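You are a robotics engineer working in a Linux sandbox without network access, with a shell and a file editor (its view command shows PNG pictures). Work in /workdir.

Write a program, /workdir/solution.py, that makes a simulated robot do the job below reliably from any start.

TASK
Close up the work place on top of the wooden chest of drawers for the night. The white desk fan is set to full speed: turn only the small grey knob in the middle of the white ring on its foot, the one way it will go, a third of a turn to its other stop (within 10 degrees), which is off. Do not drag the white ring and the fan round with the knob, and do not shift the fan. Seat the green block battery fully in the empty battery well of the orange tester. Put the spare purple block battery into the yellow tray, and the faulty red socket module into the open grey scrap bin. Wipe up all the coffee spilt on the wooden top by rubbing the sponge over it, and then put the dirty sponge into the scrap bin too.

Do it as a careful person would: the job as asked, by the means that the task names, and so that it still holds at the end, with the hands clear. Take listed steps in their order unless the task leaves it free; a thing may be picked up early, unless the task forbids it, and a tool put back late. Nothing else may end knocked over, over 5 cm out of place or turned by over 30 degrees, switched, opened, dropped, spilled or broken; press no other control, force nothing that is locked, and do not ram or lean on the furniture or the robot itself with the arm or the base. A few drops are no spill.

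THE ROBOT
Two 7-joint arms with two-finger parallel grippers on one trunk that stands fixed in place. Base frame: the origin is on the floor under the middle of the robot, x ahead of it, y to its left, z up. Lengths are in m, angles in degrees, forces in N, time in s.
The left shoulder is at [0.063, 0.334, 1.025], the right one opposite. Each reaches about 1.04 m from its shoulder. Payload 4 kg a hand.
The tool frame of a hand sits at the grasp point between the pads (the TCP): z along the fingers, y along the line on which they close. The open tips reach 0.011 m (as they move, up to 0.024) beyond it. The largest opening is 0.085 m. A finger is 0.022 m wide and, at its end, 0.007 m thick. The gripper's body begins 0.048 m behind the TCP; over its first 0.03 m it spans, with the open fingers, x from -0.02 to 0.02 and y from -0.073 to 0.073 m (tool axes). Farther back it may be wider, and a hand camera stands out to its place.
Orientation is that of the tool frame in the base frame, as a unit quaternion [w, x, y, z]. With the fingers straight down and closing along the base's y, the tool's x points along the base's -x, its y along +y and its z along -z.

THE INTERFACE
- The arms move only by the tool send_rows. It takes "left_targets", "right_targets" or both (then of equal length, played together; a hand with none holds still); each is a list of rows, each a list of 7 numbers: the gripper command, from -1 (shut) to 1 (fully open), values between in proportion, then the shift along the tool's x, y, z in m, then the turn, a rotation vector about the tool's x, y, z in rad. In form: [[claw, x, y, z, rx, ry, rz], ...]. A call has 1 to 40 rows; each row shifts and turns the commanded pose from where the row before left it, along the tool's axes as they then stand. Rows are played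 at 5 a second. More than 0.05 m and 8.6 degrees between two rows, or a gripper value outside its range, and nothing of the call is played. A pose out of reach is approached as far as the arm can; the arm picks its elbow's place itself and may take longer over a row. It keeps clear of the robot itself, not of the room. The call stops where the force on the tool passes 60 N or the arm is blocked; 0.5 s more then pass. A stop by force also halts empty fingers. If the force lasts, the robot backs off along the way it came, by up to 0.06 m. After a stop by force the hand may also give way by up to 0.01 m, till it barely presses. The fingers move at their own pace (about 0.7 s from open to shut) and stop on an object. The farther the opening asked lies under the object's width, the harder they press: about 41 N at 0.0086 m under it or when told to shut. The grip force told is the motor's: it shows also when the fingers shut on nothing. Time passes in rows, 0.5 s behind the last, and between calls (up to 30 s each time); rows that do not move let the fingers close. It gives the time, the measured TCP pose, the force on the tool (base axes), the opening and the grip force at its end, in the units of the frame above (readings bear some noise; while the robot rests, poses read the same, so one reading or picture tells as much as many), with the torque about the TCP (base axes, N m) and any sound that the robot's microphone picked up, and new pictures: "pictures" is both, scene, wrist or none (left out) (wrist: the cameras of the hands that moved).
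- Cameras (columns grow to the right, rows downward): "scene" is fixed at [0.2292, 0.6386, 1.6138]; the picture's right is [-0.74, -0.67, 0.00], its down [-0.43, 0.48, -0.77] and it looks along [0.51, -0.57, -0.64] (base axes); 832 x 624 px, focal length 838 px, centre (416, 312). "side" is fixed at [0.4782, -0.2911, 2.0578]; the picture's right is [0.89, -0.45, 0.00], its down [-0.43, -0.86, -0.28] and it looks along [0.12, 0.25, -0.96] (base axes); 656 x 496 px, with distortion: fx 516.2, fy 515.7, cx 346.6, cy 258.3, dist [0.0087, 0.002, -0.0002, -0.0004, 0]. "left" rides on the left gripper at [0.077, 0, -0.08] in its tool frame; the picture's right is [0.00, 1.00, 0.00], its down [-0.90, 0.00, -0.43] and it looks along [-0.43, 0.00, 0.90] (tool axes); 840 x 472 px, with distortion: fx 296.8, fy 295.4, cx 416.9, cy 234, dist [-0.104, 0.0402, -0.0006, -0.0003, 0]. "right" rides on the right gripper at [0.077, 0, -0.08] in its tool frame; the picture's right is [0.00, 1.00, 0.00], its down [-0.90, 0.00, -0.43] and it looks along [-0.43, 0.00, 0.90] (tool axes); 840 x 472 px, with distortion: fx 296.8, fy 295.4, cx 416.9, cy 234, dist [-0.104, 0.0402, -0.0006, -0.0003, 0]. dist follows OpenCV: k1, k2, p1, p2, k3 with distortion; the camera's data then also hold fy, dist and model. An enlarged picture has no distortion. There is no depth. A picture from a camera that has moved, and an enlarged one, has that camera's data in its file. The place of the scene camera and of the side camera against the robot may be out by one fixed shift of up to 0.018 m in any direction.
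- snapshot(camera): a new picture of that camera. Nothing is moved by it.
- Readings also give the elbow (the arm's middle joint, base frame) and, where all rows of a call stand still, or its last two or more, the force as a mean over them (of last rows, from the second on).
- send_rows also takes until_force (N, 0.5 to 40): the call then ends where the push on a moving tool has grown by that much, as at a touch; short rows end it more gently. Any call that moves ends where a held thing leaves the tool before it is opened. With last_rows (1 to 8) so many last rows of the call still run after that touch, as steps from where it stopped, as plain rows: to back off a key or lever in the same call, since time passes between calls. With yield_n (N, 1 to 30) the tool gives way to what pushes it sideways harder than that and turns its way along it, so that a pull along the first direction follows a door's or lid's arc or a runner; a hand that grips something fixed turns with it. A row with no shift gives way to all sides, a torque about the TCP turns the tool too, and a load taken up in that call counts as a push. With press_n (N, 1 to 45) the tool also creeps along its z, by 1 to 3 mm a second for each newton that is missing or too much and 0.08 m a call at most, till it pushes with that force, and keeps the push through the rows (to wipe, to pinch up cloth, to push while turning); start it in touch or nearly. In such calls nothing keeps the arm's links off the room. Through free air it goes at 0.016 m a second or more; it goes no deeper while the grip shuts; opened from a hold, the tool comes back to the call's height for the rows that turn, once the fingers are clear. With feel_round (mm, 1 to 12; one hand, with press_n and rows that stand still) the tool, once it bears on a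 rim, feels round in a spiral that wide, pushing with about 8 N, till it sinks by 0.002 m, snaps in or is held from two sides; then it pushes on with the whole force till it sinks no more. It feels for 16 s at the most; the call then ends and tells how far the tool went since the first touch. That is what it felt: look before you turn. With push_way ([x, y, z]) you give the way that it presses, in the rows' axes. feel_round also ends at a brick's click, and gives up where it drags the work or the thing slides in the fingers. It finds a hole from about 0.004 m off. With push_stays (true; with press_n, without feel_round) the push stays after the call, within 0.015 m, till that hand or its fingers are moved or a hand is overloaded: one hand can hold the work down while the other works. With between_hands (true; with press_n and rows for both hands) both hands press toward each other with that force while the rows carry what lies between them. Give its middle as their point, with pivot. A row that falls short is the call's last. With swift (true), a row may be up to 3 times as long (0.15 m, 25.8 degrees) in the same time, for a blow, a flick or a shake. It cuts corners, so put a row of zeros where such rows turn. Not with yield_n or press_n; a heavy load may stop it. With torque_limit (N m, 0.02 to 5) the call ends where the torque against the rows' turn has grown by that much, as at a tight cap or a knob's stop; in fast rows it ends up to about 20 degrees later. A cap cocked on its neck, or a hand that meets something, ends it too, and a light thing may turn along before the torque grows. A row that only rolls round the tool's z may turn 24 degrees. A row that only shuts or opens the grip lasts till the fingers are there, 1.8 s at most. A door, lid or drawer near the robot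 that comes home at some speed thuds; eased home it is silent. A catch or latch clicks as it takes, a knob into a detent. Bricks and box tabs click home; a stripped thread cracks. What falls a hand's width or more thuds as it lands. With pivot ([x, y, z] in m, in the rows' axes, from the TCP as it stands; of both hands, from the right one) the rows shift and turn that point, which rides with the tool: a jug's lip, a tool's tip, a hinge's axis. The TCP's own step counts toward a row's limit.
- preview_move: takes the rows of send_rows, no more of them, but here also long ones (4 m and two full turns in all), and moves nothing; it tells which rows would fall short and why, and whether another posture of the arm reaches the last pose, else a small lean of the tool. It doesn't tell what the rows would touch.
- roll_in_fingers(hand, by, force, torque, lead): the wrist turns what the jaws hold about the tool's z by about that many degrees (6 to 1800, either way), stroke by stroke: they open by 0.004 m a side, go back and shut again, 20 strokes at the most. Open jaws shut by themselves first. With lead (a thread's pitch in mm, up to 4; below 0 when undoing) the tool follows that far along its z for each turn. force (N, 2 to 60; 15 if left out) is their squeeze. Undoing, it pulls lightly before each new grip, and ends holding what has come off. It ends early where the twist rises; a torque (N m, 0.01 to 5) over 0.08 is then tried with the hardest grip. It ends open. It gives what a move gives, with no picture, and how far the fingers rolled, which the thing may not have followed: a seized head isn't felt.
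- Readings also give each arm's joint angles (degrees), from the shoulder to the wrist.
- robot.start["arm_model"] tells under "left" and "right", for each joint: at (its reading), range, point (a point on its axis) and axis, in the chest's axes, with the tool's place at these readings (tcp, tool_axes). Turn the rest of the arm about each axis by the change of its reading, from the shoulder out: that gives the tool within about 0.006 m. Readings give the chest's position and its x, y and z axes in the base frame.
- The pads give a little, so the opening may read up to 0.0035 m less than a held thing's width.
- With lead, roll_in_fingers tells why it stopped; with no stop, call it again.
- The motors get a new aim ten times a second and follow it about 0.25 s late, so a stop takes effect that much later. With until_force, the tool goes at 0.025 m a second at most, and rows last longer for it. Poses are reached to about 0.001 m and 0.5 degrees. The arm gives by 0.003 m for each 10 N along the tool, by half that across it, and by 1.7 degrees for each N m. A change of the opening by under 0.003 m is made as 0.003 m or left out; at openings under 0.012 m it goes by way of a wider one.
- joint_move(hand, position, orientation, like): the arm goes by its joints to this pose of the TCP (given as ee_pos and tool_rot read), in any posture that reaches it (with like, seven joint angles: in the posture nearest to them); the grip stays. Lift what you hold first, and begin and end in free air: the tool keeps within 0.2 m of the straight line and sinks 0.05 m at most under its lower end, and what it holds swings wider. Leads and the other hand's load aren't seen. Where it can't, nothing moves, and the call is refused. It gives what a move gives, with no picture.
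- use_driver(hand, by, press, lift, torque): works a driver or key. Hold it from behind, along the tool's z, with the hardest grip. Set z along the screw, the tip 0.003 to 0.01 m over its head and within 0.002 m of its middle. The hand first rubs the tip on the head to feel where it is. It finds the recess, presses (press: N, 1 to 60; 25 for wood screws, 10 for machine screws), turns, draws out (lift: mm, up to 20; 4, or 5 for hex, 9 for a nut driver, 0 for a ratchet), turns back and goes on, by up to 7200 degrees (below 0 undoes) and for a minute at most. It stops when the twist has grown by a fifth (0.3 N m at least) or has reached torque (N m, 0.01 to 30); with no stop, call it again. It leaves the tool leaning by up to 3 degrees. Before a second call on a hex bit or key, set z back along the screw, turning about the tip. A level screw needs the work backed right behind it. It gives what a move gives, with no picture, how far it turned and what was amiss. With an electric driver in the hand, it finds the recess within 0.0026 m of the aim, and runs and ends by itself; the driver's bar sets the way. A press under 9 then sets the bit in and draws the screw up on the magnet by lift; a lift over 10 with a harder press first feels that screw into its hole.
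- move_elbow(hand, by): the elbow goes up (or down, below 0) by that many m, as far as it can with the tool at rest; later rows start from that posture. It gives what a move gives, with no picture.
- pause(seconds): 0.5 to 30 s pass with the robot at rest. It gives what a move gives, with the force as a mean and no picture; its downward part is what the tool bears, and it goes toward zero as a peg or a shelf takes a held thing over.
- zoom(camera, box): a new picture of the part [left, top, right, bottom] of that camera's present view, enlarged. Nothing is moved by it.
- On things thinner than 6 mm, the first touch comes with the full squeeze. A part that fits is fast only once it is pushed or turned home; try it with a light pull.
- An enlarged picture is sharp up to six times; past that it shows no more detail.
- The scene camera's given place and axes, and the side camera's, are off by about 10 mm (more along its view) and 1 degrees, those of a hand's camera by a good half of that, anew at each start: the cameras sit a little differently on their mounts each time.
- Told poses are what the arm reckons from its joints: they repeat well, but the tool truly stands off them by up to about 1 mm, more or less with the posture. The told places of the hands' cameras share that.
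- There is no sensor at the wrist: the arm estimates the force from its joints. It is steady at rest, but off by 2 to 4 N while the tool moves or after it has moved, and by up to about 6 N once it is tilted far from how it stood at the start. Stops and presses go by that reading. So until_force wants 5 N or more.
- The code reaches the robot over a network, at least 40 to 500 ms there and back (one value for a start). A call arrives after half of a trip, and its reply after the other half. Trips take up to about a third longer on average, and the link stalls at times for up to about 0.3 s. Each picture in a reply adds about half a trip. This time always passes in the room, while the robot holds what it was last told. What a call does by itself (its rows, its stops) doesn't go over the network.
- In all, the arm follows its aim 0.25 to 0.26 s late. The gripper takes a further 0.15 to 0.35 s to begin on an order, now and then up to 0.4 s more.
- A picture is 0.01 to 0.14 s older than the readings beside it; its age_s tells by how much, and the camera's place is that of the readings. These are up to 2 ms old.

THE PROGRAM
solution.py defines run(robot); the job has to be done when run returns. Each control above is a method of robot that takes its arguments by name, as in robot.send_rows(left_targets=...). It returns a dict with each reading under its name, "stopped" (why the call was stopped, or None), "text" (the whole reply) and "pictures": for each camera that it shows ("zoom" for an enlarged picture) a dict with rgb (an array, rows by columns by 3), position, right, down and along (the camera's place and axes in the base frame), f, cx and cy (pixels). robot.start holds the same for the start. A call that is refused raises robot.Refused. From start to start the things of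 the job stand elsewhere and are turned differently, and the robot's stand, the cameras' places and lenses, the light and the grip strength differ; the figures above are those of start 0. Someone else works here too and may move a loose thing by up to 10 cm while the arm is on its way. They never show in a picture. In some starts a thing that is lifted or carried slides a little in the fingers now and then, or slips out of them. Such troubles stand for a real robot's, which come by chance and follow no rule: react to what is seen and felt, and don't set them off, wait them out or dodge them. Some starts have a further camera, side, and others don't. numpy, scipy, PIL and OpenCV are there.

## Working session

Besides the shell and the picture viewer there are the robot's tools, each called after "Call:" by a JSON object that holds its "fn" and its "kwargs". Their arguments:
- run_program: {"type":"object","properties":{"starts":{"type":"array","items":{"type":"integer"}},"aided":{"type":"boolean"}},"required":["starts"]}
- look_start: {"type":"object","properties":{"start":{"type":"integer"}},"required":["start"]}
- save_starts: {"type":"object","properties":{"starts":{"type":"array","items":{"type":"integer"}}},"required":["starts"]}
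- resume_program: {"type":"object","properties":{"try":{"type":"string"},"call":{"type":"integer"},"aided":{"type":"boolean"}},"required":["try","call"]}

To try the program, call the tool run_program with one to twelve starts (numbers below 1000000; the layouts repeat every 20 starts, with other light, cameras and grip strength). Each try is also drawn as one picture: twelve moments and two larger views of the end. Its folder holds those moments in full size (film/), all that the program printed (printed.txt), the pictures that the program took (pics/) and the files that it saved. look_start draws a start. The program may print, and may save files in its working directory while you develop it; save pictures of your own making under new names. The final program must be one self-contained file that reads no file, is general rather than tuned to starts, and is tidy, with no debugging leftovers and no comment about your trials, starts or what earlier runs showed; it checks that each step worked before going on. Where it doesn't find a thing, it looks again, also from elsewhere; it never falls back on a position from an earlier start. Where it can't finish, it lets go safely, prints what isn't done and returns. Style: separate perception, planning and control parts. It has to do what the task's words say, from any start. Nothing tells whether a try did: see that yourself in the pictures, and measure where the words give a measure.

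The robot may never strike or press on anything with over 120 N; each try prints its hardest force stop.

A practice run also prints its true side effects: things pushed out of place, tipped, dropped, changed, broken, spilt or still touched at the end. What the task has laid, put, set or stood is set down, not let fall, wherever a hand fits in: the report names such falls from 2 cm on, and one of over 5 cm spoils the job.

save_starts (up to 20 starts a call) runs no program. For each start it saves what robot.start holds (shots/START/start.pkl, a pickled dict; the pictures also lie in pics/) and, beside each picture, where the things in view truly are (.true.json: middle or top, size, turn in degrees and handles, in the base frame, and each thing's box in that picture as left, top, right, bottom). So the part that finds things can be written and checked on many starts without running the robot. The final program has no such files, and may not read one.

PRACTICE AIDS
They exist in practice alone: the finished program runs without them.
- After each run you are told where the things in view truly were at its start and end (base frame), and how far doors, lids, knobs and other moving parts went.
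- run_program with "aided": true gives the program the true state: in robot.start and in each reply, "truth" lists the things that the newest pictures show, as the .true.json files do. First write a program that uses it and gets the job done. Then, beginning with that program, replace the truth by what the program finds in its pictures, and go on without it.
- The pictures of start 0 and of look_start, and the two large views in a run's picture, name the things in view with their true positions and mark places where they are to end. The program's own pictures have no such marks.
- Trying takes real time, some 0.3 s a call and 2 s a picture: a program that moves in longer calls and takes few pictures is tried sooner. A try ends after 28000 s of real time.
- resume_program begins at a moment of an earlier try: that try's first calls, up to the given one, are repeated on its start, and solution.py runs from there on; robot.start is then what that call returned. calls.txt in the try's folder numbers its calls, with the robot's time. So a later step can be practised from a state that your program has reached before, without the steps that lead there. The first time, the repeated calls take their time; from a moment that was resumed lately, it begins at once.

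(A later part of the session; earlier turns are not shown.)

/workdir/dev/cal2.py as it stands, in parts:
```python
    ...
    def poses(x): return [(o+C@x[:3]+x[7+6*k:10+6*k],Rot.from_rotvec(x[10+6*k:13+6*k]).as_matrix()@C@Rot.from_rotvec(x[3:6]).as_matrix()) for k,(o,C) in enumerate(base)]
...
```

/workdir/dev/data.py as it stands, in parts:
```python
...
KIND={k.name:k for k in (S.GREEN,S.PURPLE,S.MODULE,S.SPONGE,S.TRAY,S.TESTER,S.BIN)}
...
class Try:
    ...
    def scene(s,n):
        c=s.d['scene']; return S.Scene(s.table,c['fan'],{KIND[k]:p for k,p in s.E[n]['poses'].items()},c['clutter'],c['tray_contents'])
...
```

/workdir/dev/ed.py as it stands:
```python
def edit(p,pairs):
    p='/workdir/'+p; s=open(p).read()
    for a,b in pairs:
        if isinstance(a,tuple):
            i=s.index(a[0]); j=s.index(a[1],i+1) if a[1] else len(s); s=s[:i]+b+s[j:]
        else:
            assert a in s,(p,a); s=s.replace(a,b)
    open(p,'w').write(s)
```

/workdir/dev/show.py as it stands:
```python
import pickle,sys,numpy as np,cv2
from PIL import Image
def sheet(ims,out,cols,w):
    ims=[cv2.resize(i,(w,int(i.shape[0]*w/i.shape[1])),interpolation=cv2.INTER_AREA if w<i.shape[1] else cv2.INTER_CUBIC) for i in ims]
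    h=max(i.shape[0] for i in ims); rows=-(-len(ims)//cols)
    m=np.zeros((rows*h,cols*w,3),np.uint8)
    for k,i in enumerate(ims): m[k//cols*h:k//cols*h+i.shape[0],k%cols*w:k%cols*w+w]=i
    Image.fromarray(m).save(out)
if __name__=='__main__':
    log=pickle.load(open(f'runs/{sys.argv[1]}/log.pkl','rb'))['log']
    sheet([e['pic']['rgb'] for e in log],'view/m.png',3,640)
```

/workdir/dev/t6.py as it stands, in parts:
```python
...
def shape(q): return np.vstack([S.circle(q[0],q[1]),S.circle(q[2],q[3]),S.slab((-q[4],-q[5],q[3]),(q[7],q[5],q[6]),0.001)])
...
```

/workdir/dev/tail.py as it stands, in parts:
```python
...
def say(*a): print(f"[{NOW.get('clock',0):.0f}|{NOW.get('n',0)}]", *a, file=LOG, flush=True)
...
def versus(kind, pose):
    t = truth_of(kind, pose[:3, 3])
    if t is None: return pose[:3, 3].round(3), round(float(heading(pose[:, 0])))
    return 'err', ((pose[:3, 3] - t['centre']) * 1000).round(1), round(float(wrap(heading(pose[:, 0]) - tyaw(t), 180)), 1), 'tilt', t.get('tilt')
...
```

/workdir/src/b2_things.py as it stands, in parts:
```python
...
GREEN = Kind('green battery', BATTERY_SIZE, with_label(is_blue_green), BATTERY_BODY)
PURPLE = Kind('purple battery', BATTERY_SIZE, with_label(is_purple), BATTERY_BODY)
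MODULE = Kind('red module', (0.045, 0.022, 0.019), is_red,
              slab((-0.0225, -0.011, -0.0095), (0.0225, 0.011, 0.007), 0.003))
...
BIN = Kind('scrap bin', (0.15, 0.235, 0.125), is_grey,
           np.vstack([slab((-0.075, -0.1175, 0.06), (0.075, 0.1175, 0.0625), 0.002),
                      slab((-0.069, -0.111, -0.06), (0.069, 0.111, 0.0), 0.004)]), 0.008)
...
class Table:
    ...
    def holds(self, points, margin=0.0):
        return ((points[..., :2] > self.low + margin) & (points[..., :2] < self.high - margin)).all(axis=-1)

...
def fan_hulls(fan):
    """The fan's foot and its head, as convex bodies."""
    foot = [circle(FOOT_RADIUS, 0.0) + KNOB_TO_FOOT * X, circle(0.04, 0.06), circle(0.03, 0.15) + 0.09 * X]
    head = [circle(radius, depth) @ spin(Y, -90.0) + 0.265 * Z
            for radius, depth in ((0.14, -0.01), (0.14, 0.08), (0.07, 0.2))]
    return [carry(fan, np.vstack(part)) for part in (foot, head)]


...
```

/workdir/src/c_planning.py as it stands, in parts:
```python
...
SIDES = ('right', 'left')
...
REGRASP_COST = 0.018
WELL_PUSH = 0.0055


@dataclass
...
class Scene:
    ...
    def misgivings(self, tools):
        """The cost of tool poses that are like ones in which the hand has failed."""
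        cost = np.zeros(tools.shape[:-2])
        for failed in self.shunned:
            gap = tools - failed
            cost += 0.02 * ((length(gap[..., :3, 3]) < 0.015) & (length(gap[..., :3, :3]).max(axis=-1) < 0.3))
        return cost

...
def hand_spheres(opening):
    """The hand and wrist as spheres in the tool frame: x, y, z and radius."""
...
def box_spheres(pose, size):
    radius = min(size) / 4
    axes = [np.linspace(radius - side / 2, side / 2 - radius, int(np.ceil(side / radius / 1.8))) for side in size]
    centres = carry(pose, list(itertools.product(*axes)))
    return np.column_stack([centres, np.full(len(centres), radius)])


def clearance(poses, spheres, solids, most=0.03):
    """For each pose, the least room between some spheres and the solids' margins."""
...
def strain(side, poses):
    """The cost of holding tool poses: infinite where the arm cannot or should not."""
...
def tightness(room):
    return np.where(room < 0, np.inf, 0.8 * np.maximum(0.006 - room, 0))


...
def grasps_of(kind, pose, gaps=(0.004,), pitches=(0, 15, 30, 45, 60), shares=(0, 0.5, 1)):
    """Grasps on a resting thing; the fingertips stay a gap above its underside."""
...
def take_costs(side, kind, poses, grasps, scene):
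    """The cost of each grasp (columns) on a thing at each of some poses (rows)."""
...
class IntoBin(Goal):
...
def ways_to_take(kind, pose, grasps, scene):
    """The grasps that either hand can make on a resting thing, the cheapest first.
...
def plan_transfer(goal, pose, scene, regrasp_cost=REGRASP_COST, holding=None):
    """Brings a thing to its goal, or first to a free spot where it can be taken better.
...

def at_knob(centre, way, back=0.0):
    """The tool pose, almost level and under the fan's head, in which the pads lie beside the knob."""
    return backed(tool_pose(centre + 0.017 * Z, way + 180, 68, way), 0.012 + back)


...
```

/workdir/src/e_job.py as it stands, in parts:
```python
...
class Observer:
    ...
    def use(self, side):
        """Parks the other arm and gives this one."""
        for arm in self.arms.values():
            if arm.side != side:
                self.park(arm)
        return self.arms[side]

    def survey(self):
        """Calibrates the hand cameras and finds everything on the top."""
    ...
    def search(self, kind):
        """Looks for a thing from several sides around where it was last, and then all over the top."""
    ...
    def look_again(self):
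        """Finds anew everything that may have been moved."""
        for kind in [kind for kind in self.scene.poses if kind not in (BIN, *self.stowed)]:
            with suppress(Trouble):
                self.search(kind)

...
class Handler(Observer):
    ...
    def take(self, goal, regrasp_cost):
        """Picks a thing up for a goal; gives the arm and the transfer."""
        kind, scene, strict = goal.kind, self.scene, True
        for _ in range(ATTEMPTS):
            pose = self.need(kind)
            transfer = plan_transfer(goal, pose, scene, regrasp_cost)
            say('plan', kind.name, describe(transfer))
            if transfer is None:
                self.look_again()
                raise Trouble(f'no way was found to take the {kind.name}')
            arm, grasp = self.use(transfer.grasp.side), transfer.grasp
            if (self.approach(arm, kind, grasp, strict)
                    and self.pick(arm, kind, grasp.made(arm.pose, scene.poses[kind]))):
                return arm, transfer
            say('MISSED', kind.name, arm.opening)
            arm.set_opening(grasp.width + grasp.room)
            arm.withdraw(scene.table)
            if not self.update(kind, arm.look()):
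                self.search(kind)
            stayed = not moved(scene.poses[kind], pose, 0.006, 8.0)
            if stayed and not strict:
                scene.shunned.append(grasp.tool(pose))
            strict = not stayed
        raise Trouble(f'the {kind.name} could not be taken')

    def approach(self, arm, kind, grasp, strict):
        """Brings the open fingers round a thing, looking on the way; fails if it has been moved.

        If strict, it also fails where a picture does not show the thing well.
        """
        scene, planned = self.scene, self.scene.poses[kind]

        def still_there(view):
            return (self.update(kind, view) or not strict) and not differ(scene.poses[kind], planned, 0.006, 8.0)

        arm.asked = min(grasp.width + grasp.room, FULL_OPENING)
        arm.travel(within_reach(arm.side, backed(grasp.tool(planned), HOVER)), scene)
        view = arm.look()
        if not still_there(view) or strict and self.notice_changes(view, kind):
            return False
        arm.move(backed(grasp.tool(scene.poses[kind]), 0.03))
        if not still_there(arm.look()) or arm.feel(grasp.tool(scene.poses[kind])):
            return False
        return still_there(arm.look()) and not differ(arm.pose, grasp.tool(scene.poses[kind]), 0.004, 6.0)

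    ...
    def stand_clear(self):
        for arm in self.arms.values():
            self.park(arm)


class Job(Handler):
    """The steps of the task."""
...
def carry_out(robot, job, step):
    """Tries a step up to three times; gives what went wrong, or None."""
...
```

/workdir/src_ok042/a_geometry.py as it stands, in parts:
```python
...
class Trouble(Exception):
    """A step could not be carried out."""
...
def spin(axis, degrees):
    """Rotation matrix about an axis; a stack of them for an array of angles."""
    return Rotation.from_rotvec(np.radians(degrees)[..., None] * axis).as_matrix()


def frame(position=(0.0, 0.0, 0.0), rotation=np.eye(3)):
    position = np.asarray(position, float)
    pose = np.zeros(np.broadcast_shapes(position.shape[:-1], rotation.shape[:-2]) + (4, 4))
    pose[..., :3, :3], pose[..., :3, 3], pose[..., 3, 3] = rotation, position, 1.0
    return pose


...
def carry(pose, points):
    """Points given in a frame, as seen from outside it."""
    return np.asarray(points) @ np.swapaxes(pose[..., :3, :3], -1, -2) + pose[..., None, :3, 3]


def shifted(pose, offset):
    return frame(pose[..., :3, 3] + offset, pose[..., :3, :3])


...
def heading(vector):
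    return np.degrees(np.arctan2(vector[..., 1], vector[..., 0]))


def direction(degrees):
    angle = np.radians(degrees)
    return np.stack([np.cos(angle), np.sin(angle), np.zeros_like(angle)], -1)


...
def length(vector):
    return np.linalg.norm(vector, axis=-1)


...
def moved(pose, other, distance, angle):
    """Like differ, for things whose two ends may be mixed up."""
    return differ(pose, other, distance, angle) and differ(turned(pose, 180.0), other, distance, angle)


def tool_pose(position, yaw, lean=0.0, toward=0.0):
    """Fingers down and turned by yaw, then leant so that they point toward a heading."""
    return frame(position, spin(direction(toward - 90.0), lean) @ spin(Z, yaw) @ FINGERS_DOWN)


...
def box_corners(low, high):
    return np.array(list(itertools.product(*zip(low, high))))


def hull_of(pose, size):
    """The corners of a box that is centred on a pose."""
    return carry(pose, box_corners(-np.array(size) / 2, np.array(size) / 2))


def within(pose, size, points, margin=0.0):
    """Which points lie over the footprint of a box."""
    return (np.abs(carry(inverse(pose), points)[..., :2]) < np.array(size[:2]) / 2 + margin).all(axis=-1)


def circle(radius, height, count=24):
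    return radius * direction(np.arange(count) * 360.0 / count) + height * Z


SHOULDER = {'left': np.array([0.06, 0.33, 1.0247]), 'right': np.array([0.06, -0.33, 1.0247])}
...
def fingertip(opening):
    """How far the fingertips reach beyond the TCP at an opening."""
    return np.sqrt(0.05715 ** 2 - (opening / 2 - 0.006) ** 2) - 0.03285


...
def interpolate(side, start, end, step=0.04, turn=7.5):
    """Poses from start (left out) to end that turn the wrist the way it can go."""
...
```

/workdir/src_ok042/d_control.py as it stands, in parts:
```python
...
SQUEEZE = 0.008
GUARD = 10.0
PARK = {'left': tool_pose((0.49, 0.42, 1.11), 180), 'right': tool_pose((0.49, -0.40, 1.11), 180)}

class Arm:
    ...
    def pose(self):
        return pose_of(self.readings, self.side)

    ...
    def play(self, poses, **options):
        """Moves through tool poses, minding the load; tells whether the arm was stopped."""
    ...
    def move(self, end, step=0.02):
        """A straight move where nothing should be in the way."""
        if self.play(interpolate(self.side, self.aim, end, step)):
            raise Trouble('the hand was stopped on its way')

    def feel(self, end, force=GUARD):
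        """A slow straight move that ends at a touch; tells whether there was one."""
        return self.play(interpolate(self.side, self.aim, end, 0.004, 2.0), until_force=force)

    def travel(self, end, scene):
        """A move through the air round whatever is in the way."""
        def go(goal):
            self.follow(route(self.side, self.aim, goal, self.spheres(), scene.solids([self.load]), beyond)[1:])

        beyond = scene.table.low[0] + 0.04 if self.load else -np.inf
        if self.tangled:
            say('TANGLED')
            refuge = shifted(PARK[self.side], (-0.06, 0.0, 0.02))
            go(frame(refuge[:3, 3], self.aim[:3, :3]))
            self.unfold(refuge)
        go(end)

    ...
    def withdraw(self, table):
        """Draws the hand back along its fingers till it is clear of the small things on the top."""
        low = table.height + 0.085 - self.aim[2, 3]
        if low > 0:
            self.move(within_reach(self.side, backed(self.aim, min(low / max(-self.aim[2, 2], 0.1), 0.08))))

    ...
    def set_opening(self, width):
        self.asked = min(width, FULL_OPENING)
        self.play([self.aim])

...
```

```bash
cd /workdir; ls runs/043_start314; ls runs/043_start314/pics | wc -l; head -5 runs/043_start314/calls.txt | cut -c1-300; awk 'NR>=120 && NR<=215' runs/043_start314/calls.txt | cut -c1-150
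```

```text
calls.txt
film
film.png
pics
printed.txt
solution.py
190
1 7.9 s joint_move
2 15.4 s joint_move
3 15.6 s preview_move
4 18.0 s send_rows
5 18.9 s send_rows
120 168.1 s send_rows
121 169.3 s send_rows
122 169.5 s snapshot
123 169.8 s preview_move
124 171.6 s send_rows
125 171.8 s snapshot
126 172.3 s preview_move
127 175.7 s send_rows
128 177.3 s move_elbow
129 177.5 s snapshot
130 178.0 s preview_move
131 181.4 s send_rows
132 183.1 s move_elbow
133 184.1 s send_rows
134 184.2 s snapshot
135 185.5 s send_rows
136 185.6 s snapshot
137 188.0 s send_rows
138 188.1 s snapshot
139 190.3 s send_rows
140 191.5 s send_rows
141 192.9 s send_rows
142 193.7 s send_rows
143 195.0 s send_rows
144 196.0 s send_rows
145 196.2 s preview_move
146 198.1 s send_rows
147 198.2 s snapshot
148 198.8 s preview_move
149 200.2 s send_rows
150 200.3 s snapshot
151 200.9 s preview_move
152 203.0 s send_rows
153 203.2 s snapshot
154 204.4 s send_rows
155 204.6 s snapshot
156 207.0 s send_rows
157 207.1 s snapshot
158 209.3 s send_rows
159 210.5 s send_rows
160 211.8 s send_rows
161 212.0 s preview_move
162 216.4 s send_rows
163 218.8 s move_elbow
164 220.4 s send_rows
165 221.4 s send_rows
166 221.5 s snapshot
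167 221.8 s preview_move
168 223.2 s send_rows
169 225.5 s send_rows
170 226.7 s send_rows
171 228.0 s send_rows
172 228.1 s snapshot
173 229.9 s preview_move
174 236.8 s send_rows
175 236.9 s snapshot
176 238.3 s send_rows
177 238.4 s snapshot
178 240.8 s send_rows
179 240.9 s snapshot
180 243.0 s send_rows
181 244.3 s send_rows
182 245.5 s send_rows
183 245.7 s preview_move
184 250.3 s send_rows
185 251.2 s send_rows
186 252.4 s send_rows
187 252.6 s snapshot
188 252.9 s preview_move
189 256.1 s send_rows
190 256.3 s snapshot
191 256.6 s preview_move
192 259.4 s send_rows
193 259.6 s snapshot
194 259.9 s preview_move
195 262.3 s send_rows
196 262.4 s snapshot
197 262.8 s preview_move
198 264.8 s send_rows
199 265.0 s snapshot
200 265.4 s preview_move
201 267.8 s send_rows
202 267.9 s snapshot
203 269.5 s preview_move
204 273.3 s send_rows
205 273.5 s snapshot
206 273.9 s preview_move
207 276.1 s send_rows
208 276.3 s snapshot
209 276.8 s preview_move
210 278.3 s send_rows
211 278.4 s snapshot
212 278.8 s preview_move
213 282.2 s send_rows
214 282.4 s snapshot
215 282.8 s preview_move
```

View /workdir/runs/043_start314/film.png

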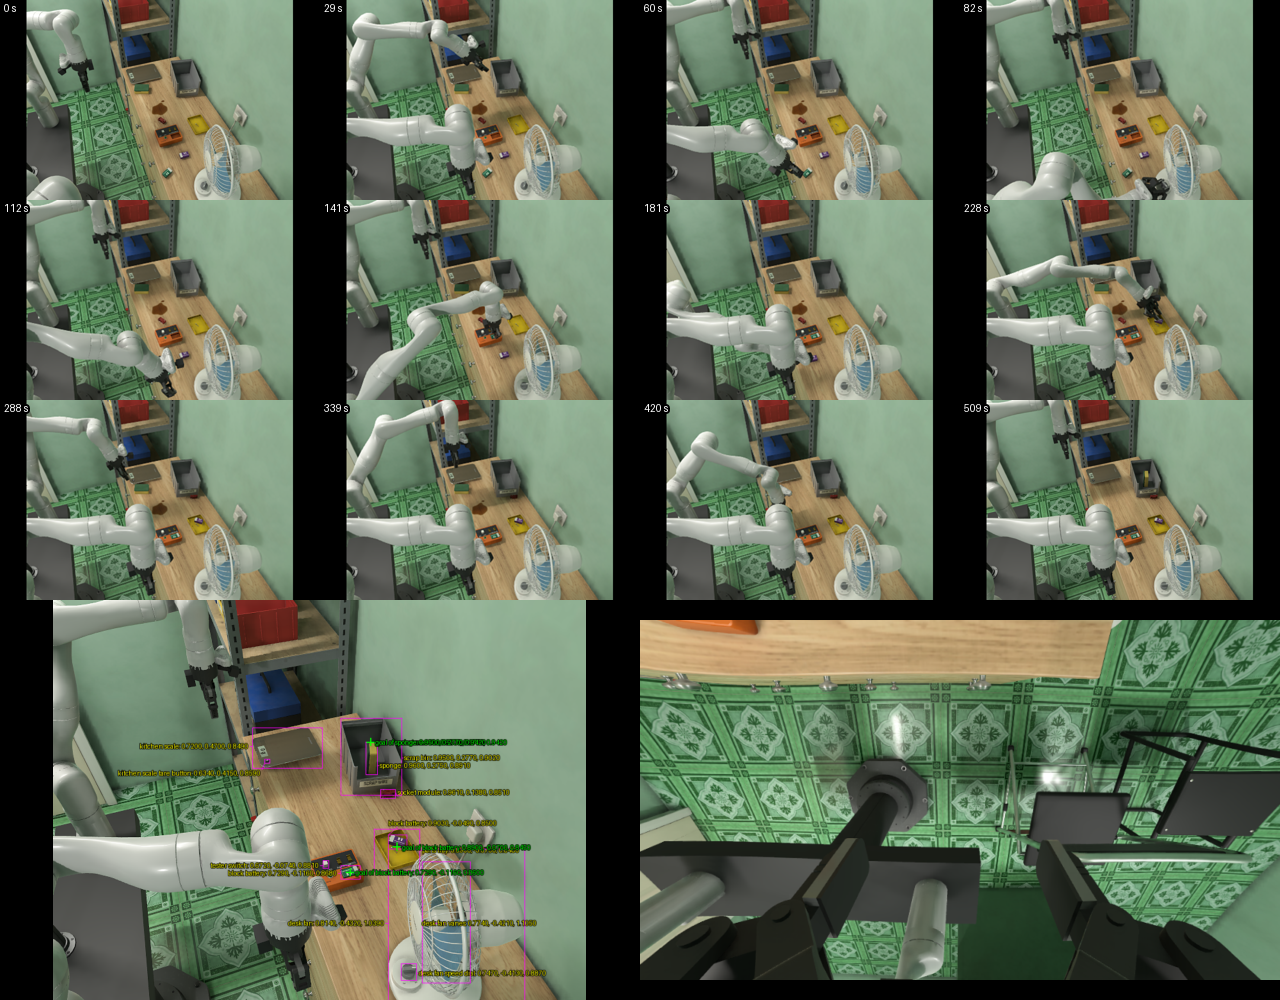

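```bash
cd /workdir; cat dev/data.py dev/tail.py dev/v.py dev/x_hang.py; ls runs/043_start314/pics | tr '\n' ' ' | cut -c1-1500
```

```text
import pickle,glob,sys,os,time,numpy as np,importlib,cv2
np.set_printoptions(suppress=True,linewidth=200)
sys.path.insert(0,'/workdir/dev')
from show import sheet
def build():
    src=''.join(open(f).read() for f in sorted(glob.glob('/workdir/src/*.py')))
    open('/workdir/dev/built.py','w').write(src); return src
build()
import built as S
S.say=lambda *a:None; S.delta=S.versus=S.describe=S.true_low=S.true_held=lambda *a:None
RUNS=sorted(glob.glob('/workdir/runs/009_*')+glob.glob('/workdir/runs/010_*'))
def load(run,cal=True):
    d=pickle.load(open(run+'/log.pkl','rb')); M={h:S.Mount(d['start'],h) for h in('left','right')}
    if cal and os.path.exists(run+'/cal.pkl'):
        c=pickle.load(open(run+'/cal.pkl','rb'))
        for h in M: M[h].pose=c[h]
        d['z']=c['z']
    V=[];g=None
    for e in d['log']:
        v=S.View(e['pic'],e['pos'],M[e['side']],S.hand_outline(e['w']),gains=g if e['tag'].endswith('z') else None); g=v.gains; v.tag=e['tag']; v.truth=e['truth']; V.append(v)
    T={}
    for e in [d['start']]+d['log']:
        for t in e['truth'] or []: T.setdefault((t['name'],tuple(np.round(t.get('centre',t.get('top')),2))),t)
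    d.update(M=M,V=V,T=list(T.values())); return d
def tr(d,name): return [t for t in d['T'] if t['name'].endswith(name)]
KIND={k.name:k for k in (S.GREEN,S.PURPLE,S.MODULE,S.SPONGE,S.TRAY,S.TESTER,S.BIN)}
TN={'green battery':'block battery','purple battery':'block battery','red module':'socket module','sponge':'sponge','tray':'parts tray','scrap bin':'scrap bin','tester':'continuity tester'}
class Try:
    def __init__(s,tag):
        s.dir=sorted(glob.glob(f'/workdir/runs/*{tag}'))[-1]; d=s.d=pickle.load(open(s.dir+'/log.pkl','rb'))
        s.M={h:S.Mount(d['start'],h) for h in('left','right')}
        for h in s.M: s.M[h].pose=d['mounts'][h]
        s.E={e['n']:e for e in d['pics']}; s.table=S.Table(**d['scene']['table']); s.name=s.dir[-12:]
    def view(s,n):
        e=s.E[n]; v=S.View({**e['pic'],'rgb':cv2.imdecode(e['pic']['rgb'],1)},e['pos'],s.M[e['side']],e.get('hidden') or S.hand_outline(e['w']),e['gains']); v.e=e; v.n=n; return v
    def scene(s,n):
        c=s.d['scene']; return S.Scene(s.table,c['fan'],{KIND[k]:p for k,p in s.E[n]['poses'].items()},c['clutter'],c['tray_contents'])
    def truth(s,n,kind,near):
        ts=s.E[n]['truth'].get(TN[kind.name],[]); return min(ts,key=lambda t:S.length(np.array(t['centre'])-near),default=None)
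    def find(s,word):
        import re
        return [int(re.match(r'\[\d+\|(\d+)\]',l).group(1)) for l in open(s.dir+'/log.txt') if re.search(word,l)]
def draw(v,pts,col=(255,0,255),im=None):
    im=v.rgb.copy() if im is None else im
    h=cv2.convexHull(v.pixels(pts).astype(np.int32)); cv2.polylines(im,[h],True,col,1); return im


# ---------------- DEV TAIL ----------------
import pickle, time, traceback
np.set_printoptions(suppress=True, linewidth=200, precision=4)
LOG = open('log.txt', 'w'); TRUTH = {}; PICS = []; NOW = {}
def say(*a): print(f"[{NOW.get('clock',0):.0f}|{NOW.get('n',0)}]", *a, file=LOG, flush=True)
def note_truth(rep):
    for t in rep.get('truth') or []:
        if 'centre' in t: TRUTH.setdefault(t['name'], {})
    for n in {t['name'] for t in rep.get('truth') or [] if 'centre' in t}:
        TRUTH[n] = [t for t in rep['truth'] if t['name'] == n and 'centre' in t]
TN = {'green battery':'block battery','purple battery':'block battery','red module':'socket module','sponge':'sponge','tray':'parts tray','scrap bin':'scrap bin'}
def truth_of(kind, p):
    ts = [t for n, l in TRUTH.items() for t in l if n == TN.get(kind.name) or (kind is TESTER and n.endswith('tester'))]
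    return min(ts, key=lambda t: length(np.array(t['centre']) - p), default=None)
def tyaw(t):
    if 'yaw' in t: return t['yaw']
    c = np.array(t['corners']); return heading(max(c[1]-c[0], c[2]-c[1], key=length))
def versus(kind, pose):
    t = truth_of(kind, pose[:3, 3])
    if t is None: return pose[:3, 3].round(3), round(float(heading(pose[:, 0])))
    return 'err', ((pose[:3, 3] - t['centre']) * 1000).round(1), round(float(wrap(heading(pose[:, 0]) - tyaw(t), 180)), 1), 'tilt', t.get('tilt')
def delta(a, b):
    return ((a[:3, 3] - b[:3, 3]) * 1000).round(1), np.degrees(Rotation.from_matrix(a[:3, :3] @ b[:3, :3].T).as_rotvec()).round(1)
def true_held(arm):
    p = arm.pose @ arm.grasp.held; t = truth_of(arm.load, p[:3, 3])
    if t is None: return None
    return ((np.array(t['centre']) - p[:3, 3]) @ arm.pose[:3, :3] * 1000).round(1), 'tilt', t.get('tilt'), round(float(np.degrees(np.arccos(min(1, abs(p[2, 2]))))))
def true_low(kind):
    if not NOW.get('aided'): return ''
    a = NOW['job'].arms[NOW['side']]; note_truth(NOW['robot'].r.snapshot(camera=a.side)); NOW['n'] += 1
    t = truth_of(kind, a.pose[:3, 3])
    return t and {k: t[k] for k in t if k in ('centre', 'tilt', 'yaw', 'foot_top_z', 'top_z')}
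def describe(t):
    if t is None: return 'NONE'
    h = t.grasp.held
    return f"{type(t.goal).__name__} {t.grasp.side} w{t.grasp.width*1000:.0f} p{np.degrees(np.arccos(min(1,abs(h[2,2])))):.0f} sk{t.grasp.skew} L{np.degrees(np.arccos(min(1,-t.release.pose[2,2]))):.0f} c{t.cost*1000:.0f} f{t.release.fall*1000:.0f} at {t.release.pose[:3,3].round(3)}"
class Spy:
    def __init__(s, r): s.r = r; s.start = r.start; s.Refused = r.Refused
    def __getattr__(s, name):
        def call(**k):
            NOW['n'] = NOW.get('n', 0) + 1
            rep = getattr(s.r, name)(**k); NOW['clock'] = rep.get('clock', NOW.get('clock', 0)); note_truth(rep)
            h = k.get('hand') or k.get('camera') or ('left' if 'left_targets' in k else 'right'); NOW['side'] = h
            if name not in ('snapshot', 'zoom', 'preview_move'):
                snd = [w for w in ('click', 'thud', 'crack') if w in rep['text']]
                say('   .', name[:4], h[0], len(k.get(h + '_targets', [])), np.round(rep[h + '_ee_pos'], 4), np.round(rep[h + '_joint angles']).astype(int), rep[h + '_wrist_force'], rep[h + '_gripper_width'], rep[h + '_grip_force'], 'STOP ' + rep['stopped'] if rep['stopped'] else '', *snd)
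            return rep
        return call
_View = View.__init__
def _vinit(s, picture, position, mount, hidden, gains=None):
    _View(s, picture, position, mount, hidden, gains); s.n = NOW.get('n')
    j = NOW['job']
    if not hasattr(j, 'scene'): return
    a = [a for a in j.arms.values() if a.mount is mount][0]
    PICS.append(dict(n=s.n, side=a.side, hidden=hidden, pic={**picture, 'rgb': cv2.imencode('.png', picture['rgb'])[1]}, pos=position, w=a.opening, gains=gains, load=a.load and a.load.name, held=a.load and a.grasp.held,
                     poses={k.name: p for k, p in j.scene.poses.items()} if j.scene else None, truth={k: list(v) for k, v in TRUTH.items()}))
View.__init__ = _vinit
_Job = Job.__init__
def _jinit(s, robot): NOW['job'] = s; _Job(s, robot)
Job.__init__ = _jinit
_run = run
def run(robot):
    NOW['robot'] = Spy(robot); NOW['aided'] = 'truth' in robot.start; note_truth(robot.start); t0 = time.time(); c0 = time.process_time()
    try: _run(NOW['robot'])
    except Exception: say(traceback.format_exc()); print(traceback.format_exc()[-600:])
    j = NOW['job']; sc = j.scene; say('real', round(time.time() - t0), 'cpu', round(time.process_time() - c0))
    pickle.dump(dict(pics=PICS, start={**robot.start, 'pictures': {h: {**robot.start['pictures'][h], 'rgb': None} for h in SIDES}}, mounts={h: a.mount.pose for h, a in j.arms.items()},
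                     scene=sc and dict(table=vars(sc.table), fan=sc.fan, clutter=sc.clutter, tray_contents=sc.tray_contents)), open('log.pkl', 'wb'))
from data import *
ims=[]
for a in sys.argv[2:]:
    tag,ns=a.split(':'); T=Try(tag)
    for n in ns.split(','):
        v=T.view(int(n)); im=v.rgb.copy()
        for k,p in (v.e['poses'] or {}).items(): draw(v,S.carry(p,KIND[k].outline),im=im) if (S.carry(S.inverse(v.camera),S.carry(p,KIND[k].outline))[:,2]>0.03).all() else 0
        if v.e['load']: draw(v,S.carry(v.tool@v.e['held'],KIND[v.e['load']].outline),(0,255,255),im)
        ims.append(im)
sheet(ims,'/workdir/view/m.png',int(sys.argv[1]),1680//int(sys.argv[1]))

_way = way_into_well; FIRST = [True]
def way_into_well(well, place, sideways):
    w = _way(well, place, sideways)
    if FIRST: FIRST.pop(); w.append(shifted(w[-1], -0.0035 * well[:3, 0]))
    return w
def _run(robot):
    job = Job(robot); job.survey(); say('===== seat the'); print(carry_out(robot, job, job.seat_battery)); job.stand_clear()
000_left.json 000_left.png 000_right.json 000_right.png 000_scene.json 000_scene.png 000_side.json 000_side.png 008_left.json 008_left.png 012_left.json 012_left.png 015_left.json 015_left.png 020_left.json 020_left.png 026_right.json 026_right.png 030_right.json 030_right.png 035_right.json 035_right.png 038_right.json 038_right.png 049_right.json 049_right.png 050_zoom.json 050_zoom.png 079_right.json 079_right.png 080_zoom.json 080_zoom.png 086_right.json 086_right.png 088_right.json 088_right.png 091_right.json 091_right.png 093_right.json 093_right.png 094_zoom.json 094_zoom.png 100_right.json 100_right.png 101_zoom.json 101_zoom.png 102_right.json 102_right.png 103_zoom.json 103_zoom.png 115_right.json 115_right.png 116_zoom.json 116_zoom.png 138_left.json 138_left.png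 140_left.json 140_left.png 144_left.json 144_left.png 147_left.json 147_left.png 151_left.json 151_left.png 157_left.json 157_left.png 159_left.json 159_left.png 161_left.json 161_left.png 171_left.json 171_left.png 174_left.json 174_left.png 178_left.json 178_left.png 180_left.json 180_left.png 182_left.json 182_left.png 192_left.json 192_left.png 199_left.json 199_left.png 202_left.json 202_left.png 204_left.json 204_left.png 207_left.json 207_left.png 215_left.json 215_left.png 219_left.json 219_left.png 222_left.json 222_left.png 225_left.json 225_left.png 228_left.json 228_left.png 231_left.json 231_left.png 235_left.json 235_left.png 238_left.json 238_left.png 241_left.json 241_left.png 244_left.jso
```

```bash
cd /workdir; python3 - <<'E'
import cv2,numpy as np
ims=[]
for n in ('207','215','219','222'):
    im=cv2.imread(f'runs/043_start314/pics/{n}_left.png'); cv2.putText(im,n,(4,22),0,0.8,(0,0,255),2); ims.append(cv2.resize(im,(700,393)))
cv2.imwrite('view/m.png',np.vstack([np.hstack(ims[:2]),np.hstack(ims[2:])]))
E
ls runs | grep -E '(274|294|254|234|214|194)$'
```

```text
022_start194
038_start254
041_start274
```

View /workdir/view/m.png

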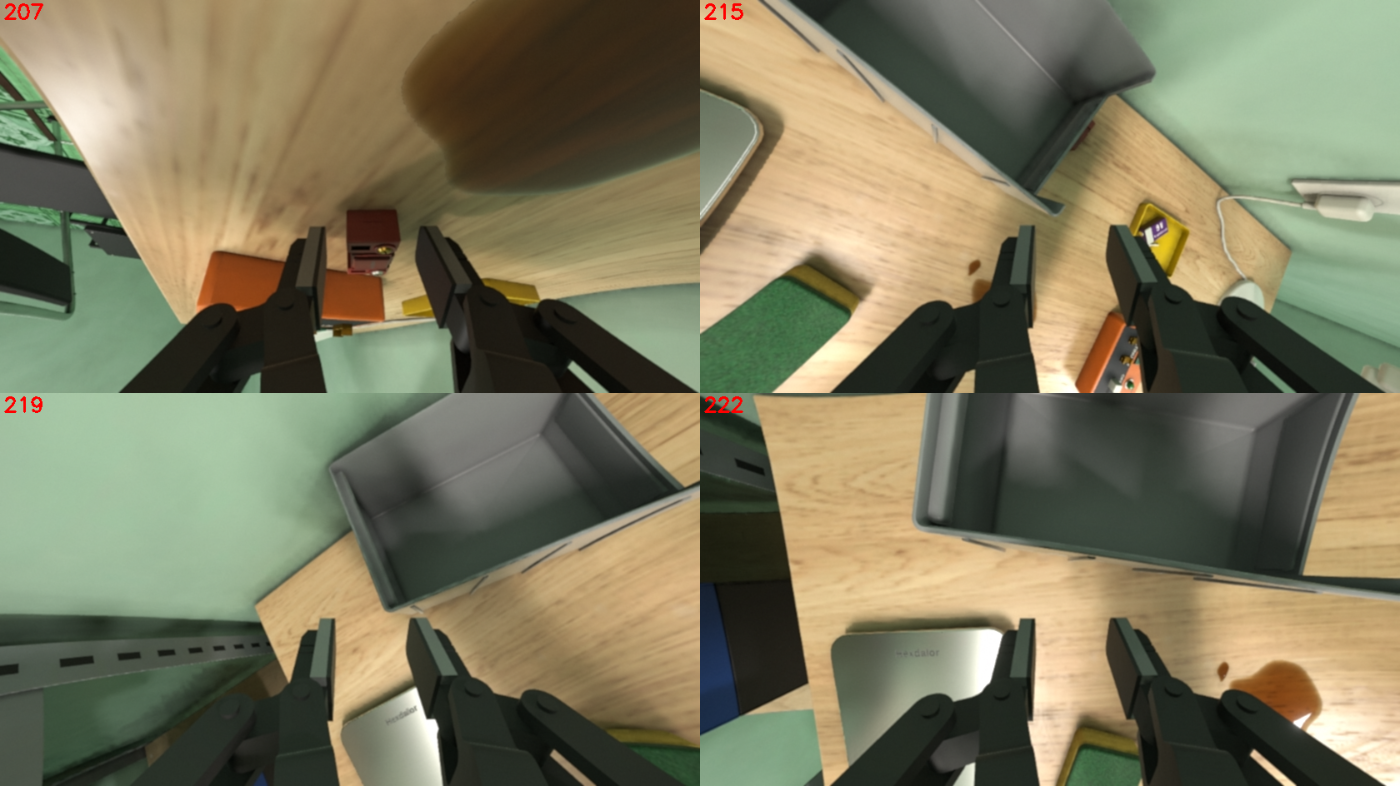

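```bash
cd /workdir/dev; python3 - <<'E'
from ed import edit
edit('src/c_planning.py',[
("def at_knob(centre, way, back=0.0):",
'''def open_spots(kind, pose, scene):
    """Shifts along the top that bring a thing into the open, with their costs."""
    shifts = np.vstack([distance * direction(np.arange(0, 360, 20)) for distance in (0.04, 0.07, 0.1, 0.14, 0.18)])
    paths = shifted(pose, np.linspace(0, shifts, 10))
    room = clearance(paths.reshape(-1, 4, 4), box_spheres(frame(), kind.size), scene.solids([kind, 'table']), 0.04)
    room = room.reshape(paths.shape[:2])
    free = (room.min(axis=0) > min(room[0, 0], 0.005) - 0.001) & scene.table.holds(paths[-1, :, :3, 3], 0.05)
    if not free.any():
        return []
    grasps = grasps_of(kind, pose, shares=(0,))
    takeable = np.isfinite(np.hstack([take_costs(side, kind, paths[-1, free], grasps, scene) for side in SIDES]))
    costs = 0.1 * length(shifts[free]) - 0.2 * room[-1, free] - 0.02 * np.minimum(takeable.mean(axis=1), 0.4)
    return [(shift, cost) for shift, cost, ways in zip(shifts[free], costs, takeable) if ways.any()]


def plan_drag(kind, pose, scene):
    """The hand, and its first and last pose, whose shut fingertips draw a thing by its top into the open."""
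    spheres, solids, spots = hand_spheres(0.0), scene.solids([kind]), open_spots(kind, pose, scene)
    tips = box_corners((-0.011, -0.007, fingertip(0.0)), (0.011, 0.007, fingertip(0.0)))
    top = pose[:3, 3] + np.abs(pose[2, :3]) @ kind.size / 2 * Z
    yaw, lean, toward = np.array(list(itertools.product(range(20, 341, 20), range(10, 71, 10), range(-45, 46, 15)))).T
    options = []
    for side in SIDES:
        azimuth = heading(top - SHOULDER[side])
        tools = tool_pose(np.zeros(3), azimuth + yaw, lean, azimuth + toward)
        corners = carry(tools, tips)
        weights = np.exp(-corners[..., 2:] / 0.001)
        tools = shifted(tools, top - (weights * corners).sum(axis=1) / weights.sum(axis=1))
        costs = 1e-4 * lean + scene.misgivings(tools) + np.max(
            [strain(side, shifted(tools, rise * Z)) for rise in (0.0, DRAG_RISE)], axis=0)
        for rise in (-0.002, DRAG_RISE):
            alive = np.isfinite(costs)
            costs[alive] += tightness(clearance(shifted(tools[alive], rise * Z), spheres, solids, 0.006))
        for k, (shift, cost) in itertools.product(np.argsort(costs)[:min(np.isfinite(costs).sum(), 12)], spots):
            path = shifted(tools[k], np.linspace(0, shift, 10))
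            cost += costs[k] + (strain(side, path) + tightness(clearance(path, spheres, solids, 0.006))).max()
            options += [(cost, side, path[0], path[-1])] if cost < np.inf else []
    return min(options, key=lambda option: option[0])[1:] if options else None


def at_knob(centre, way, back=0.0):'''),
("WELL_PUSH = 0.0055\n","WELL_PUSH = 0.0055\nDRAG_RISE = 0.015\n"),
])
E
cat > t43.py <<'E'
from data import *
T=Try('041_start274'); ns=sorted(T.E); first=[n for n in ns if T.E[n]['poses']][0]; sc=T.scene(first)
for k in (S.GREEN,S.PURPLE): sc.poses.pop(k)
print(sc.table, sc.poses[S.BIN][:3,3])
p=S.frame((0.961,0.138,0.851),S.spin(S.Z,-13.)@S.spin(S.X,90.)); sc.poses[S.MODULE]=p
t=time.time(); print(S.plan_transfer(S.IntoBin(S.MODULE),p,sc),time.time()-t)
t=time.time(); sp=S.open_spots(S.MODULE,p,sc); print(len(sp),time.time()-t)
t=time.time(); r=S.plan_drag(S.MODULE,p,sc); print(r and (r[0],r[1].round(3),r[2][:3,3]),time.time()-t)
E
python3 t43.py
```

```text
Table(height=np.float64(0.8401593505955947), low=array([ 0.589, -0.596]), high=array([1.042, 0.598])) [0.94817895 0.27751254 0.90265935]
None 0.9824340343475342
14 0.03538155555725098
('left', array([[ 0.453, -0.341,  0.824,  0.949],
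       [-0.841, -0.47 ,  0.267,  0.126],
       [ 0.296, -0.814, -0.5  ,  0.883],
       [ 0.   ,  0.   ,  0.   ,  1.   ]]), array([0.91359591, 0.0650372 , 0.88293709])) 0.21586346626281738
```

```bash
cd /workdir/dev; python3 - <<'E'
from ed import edit
edit('src/e_job.py',[
("""            if transfer is None:
                self.look_again()
                raise Trouble(f'no way was found to take the {kind.name}')
""","""            if transfer is None and self.draw_out(kind):
                continue
            if transfer is None:
                self.look_again()
                raise Trouble(f'no way was found to take the {kind.name}')
"""),
("    def approach(self, arm, kind, grasp, strict):",
'''    def draw_out(self, kind):
        """Slides a thing that cannot be gripped where it lies into the open; tells whether there is a way to."""
        scene, planned = self.scene, self.scene.poses[kind]
        drag = plan_drag(kind, planned, scene)
        say('DRAG', drag and (drag[0], drag[1][:3, 2], drag[1][:3, 3], drag[2][:3, 3]), versus(kind, planned))
        if drag is None:
            return False
        side, start, end = drag
        arm = self.use(side)
        arm.withdraw(scene.table)
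        arm.set_opening(0.0)
        arm.travel(shifted(start, DRAG_RISE * Z), scene)
        if arm.feel(shifted(start, -0.006 * Z), 6.0):
            arm.drag((end - start)[:3, 3])
        arm.move(shifted(arm.aim, DRAG_RISE * Z))
        arm.withdraw(scene.table)
        self.tumbled.add(kind)
        if not moved(self.search(kind), planned, 0.01, 20.0):
            scene.shunned.append(start)
        return True

    def approach(self, arm, kind, grasp, strict):'''),
])
edit('src/d_control.py',[
("    def travel(self, end, scene):",
'''    def drag(self, shift):
        """A slow level move that keeps a light downward push."""
        self.play(interpolate(self.side, self.aim, shifted(self.aim, shift), 0.005),
                  press_n=DRAG_PUSH, push_way=(-self.aim[2, :3]).tolist())
        self.aim = self.pose

    def travel(self, end, scene):'''),
("GUARD = 10.0\n","GUARD, DRAG_PUSH = 10.0, 6.0\n")])
edit('dev/tail.py',[("start={**robot.start, 'pictures': {h: {**robot.start['pictures'][h], 'rgb': None} for h in SIDES}}","start={**NOW['robot'].start, 'pictures': {h: {**NOW['robot'].start['pictures'][h], 'rgb': None} for h in SIDES}}")])
E
cat > x_drag.py <<'E'

def _run(robot):
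    r = robot.pause(seconds=0.5); a = robot.snapshot(camera='left'); b = robot.snapshot(camera='right')
    robot.start = {**r, 'pictures': {**a['pictures'], **b['pictures']}}
    job = Job(robot); job.survey(); job.stowed |= {GREEN, PURPLE}; job.tumbled.add(MODULE)
    job.last_seen[MODULE] = np.array([0.9, 0.12, 0.85]); job.scene.poses.pop(MODULE, None)
    say('===== module'); print(carry_out(robot, job, job.scrap_module)); job.stand_clear()
E
cat > t44.py <<'E'
from data import *
rng=np.random.default_rng(int(sys.argv[2])); kind=KIND[sys.argv[1]]
for tag in sys.argv[3:]:
    T=Try(tag); ns=sorted(T.E); first=[n for n in ns if T.E[n]['poses']][0]; sc=T.scene(first)
    for k in S.LOOSE:
        if k is not S.SPONGE or kind is S.SPONGE: sc.poses.pop(k)
    out=[]
    while len(out)<250:
        R=S.spin(S.Z,rng.uniform(0,360))@S.spin(S.X,90.*rng.integers(2))
        p=S.frame((rng.uniform(sc.table.low[0]+.01,sc.table.high[0]),rng.uniform(-0.4,0.5),0.84+np.abs(R[2])@kind.size/2),R)
        if S.clearance(p[None],S.box_spheres(S.frame(),kind.size),sc.solids([kind,'table']))[0]<-0.003: continue
        if S.within(sc.poses[S.BIN],S.BIN.size,p[None,:3,3])[0]: continue
        sc.poses[kind]=p
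        ok=bool(S.ways_to_take(kind,p,S.grasps_of(kind,p),sc))
        out.append((*p[:2,3],2 if ok else 1 if S.plan_drag(kind,p,sc) else 0))
    out=np.array(out); print(tag,[(out[:,2]==k).sum() for k in (2,1,0)],'bin',sc.poses[S.BIN][:2,3].round(2))
    im=np.full((330,700,3),255,np.uint8); px=lambda p:(int((0.6-p[1])*580),int((1.08-p[0])*580))
    for h in [S.hull_of(p,k.size) for k,p in sc.poses.items() if k is not kind]+S.fan_hulls(sc.fan)+[S.hull_of(*c) for c in sc.clutter]:
        cv2.polylines(im,[cv2.convexHull(np.array([px(q) for q in h]))],True,(0,0,0))
    for o in out: cv2.circle(im,px(o),3,[(0,0,255),(255,100,0),(0,200,0)][int(o[2])],-1)
    cv2.imwrite(f'/workdir/view/cov_{tag[-3:]}.png',im)
E
(python3 t44.py 'red module' 0 041_start274 042_start283 &  sleep 3; python3 t44.py 'red module' 1 042_start286 042_start289; wait)
python3 - <<'E'
import cv2,numpy as np
i=[cv2.imread(f'/workdir/view/cov_{t}.png') for t in (274,283,286,289)]
cv2.imwrite('/workdir/view/m.png',np.vstack([np.hstack(i[:2]),np.hstack(i[2:])]))
E
cd ..; dev/make.sh dev/x_drag.py
```

```text
041_start274 [np.int64(227), np.int64(18), np.int64(5)] bin [0.95 0.28]
042_start283 [np.int64(239), np.int64(11), np.int64(0)] bin [0.92 0.12]
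042_start286 [np.int64(233), np.int64(15), np.int64(2)] bin [0.96 0.16]
042_start289 [np.int64(212), np.int64(11), np.int64(27)] bin [0.83 0.27]
2666 solution.py
```

View /workdir/view/m.png

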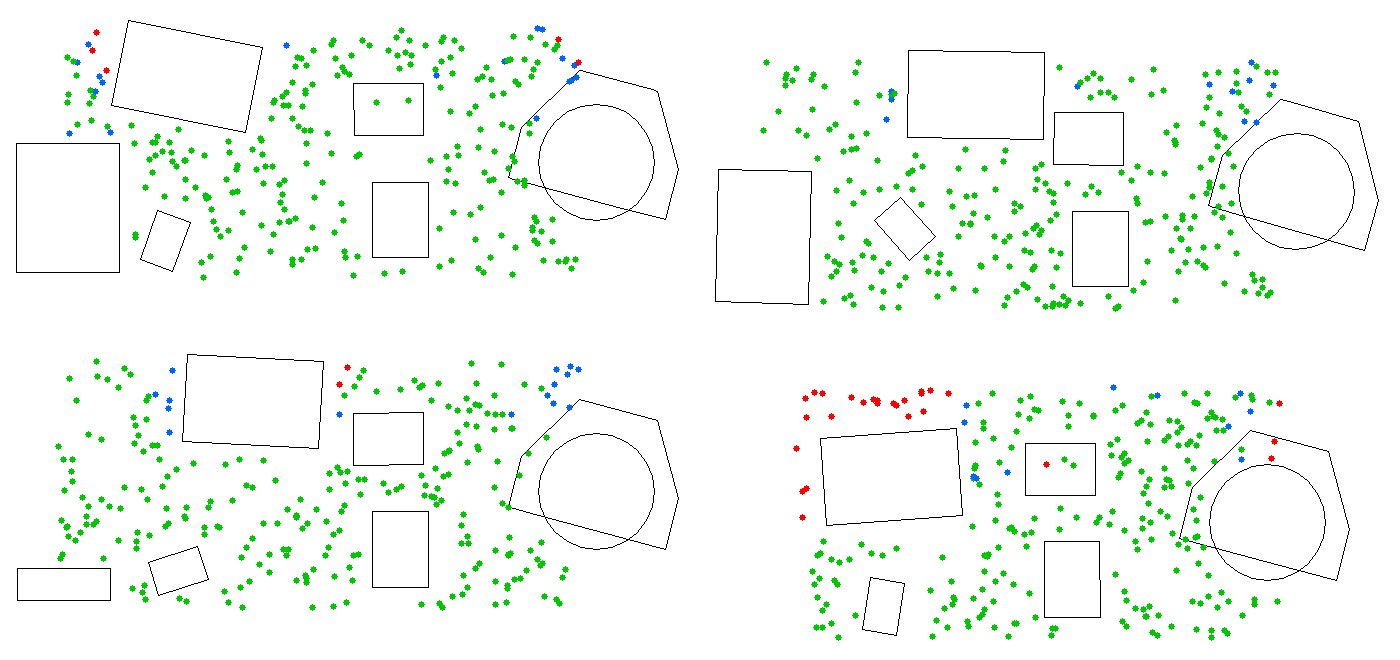

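Call:
{"fn": "resume_program", "kwargs": {"try": "043_start314", "call": 187, "aided": true}}

```text
start 314: the program ran to its end; ended at 435 s after 136 calls; force stops 0; side effects: sponge was laid on the spill, not wiped over it; picture: runs/044_start314/film.png
truly, at the start (base frame, m): desk fan speed dial middle [0.747, -0.413, 0.887], turned to 120.0 degrees (shut 0.0, open 120.0); block battery middle [0.621, -0.286, 0.848], turned -155.0 degrees; battery well top [0.731, -0.115, 0.86], turned 180.0 degrees; block battery middle [0.734, -0.225, 0.848], turned -4.0 degrees; parts tray middle [0.89, -0.07, 0.848], turned -90.0 degrees; socket module middle [0.704, 0.026, 0.849], turned 118.0 degrees; scrap bin middle [0.95, 0.277, 0.902], turned -11.0 degrees; sponge middle [0.665, 0.315, 0.856]
truly, at the end (base frame, m): desk fan speed dial middle [0.747, -0.413, 0.887], turned to 0.0 degrees (shut 0.0, open 120.0); block battery middle [0.729, -0.116, 0.868], turned -180.0 degrees; battery well top [0.729, -0.116, 0.86], turned 179.0 degrees; block battery middle [0.903, -0.049, 0.85], turned -42.0 degrees; parts tray middle [0.89, -0.07, 0.848], turned -90.0 degrees; socket module middle [0.983, 0.286, 0.855], turned -120.0 degrees; scrap bin middle [0.95, 0.277, 0.902], turned -11.0 degrees; sponge middle [0.665, 0.315, 0.856]; desk fan vanes middle [0.774, -0.421, 1.105], turned to 457411.8 degrees (shut 0.0, open 180.0); kitchen scale tare button middle [0.634, 0.415, 0.859], slid to -0.0 (shut 0.0, open 0.002); kitchen scale middle [0.72, 0.47, 0.849], turned -90.0 degrees; desk fan middle [0.814, -0.432, 1.039], turned -105.0 degrees; tester switch middle [0.672, -0.074, 0.881], slid to 0.0 (shut 0.0, open 0.016)
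truly, parts that move: desk fan speed dial turns from 0 (shut) to 120 (open) degrees: 120 at the start, -0 to 120 on the way, 0 at the end; desk fan vanes turns from 0 (shut) to 180 (open) degrees: 108482 at the start, 108482 to 457412 on the way, 457412 at the end; tester switch slides from 0 (shut) to 16 (open) mm: 0 at the start, 0 to 0 on the way, 0 at the end; kitchen scale tare button slides from 0 (shut) to 2 (open) mm: -0 at the start, -0 to -0 on the way, -0 at the end; top left drawer unit drawer slides from 0 (shut) to 353 (open) mm: 0 at the start, 0 to 0 on the way, 0 at the end; top right drawer unit drawer slides from 0 (shut) to 353 (open) mm: 0 at the start, 0 to 0 on the way, 0 at the end; brass terminal screw turns from 0 (shut) to 720 (open) degrees: 0 at the start, 0 to 0 on the way, 0 at the end; silver terminal screw turns from 0 (shut) to 720 (open) degrees: 0 at the start, 0 to 0 on the way, 0 at the end
None
```

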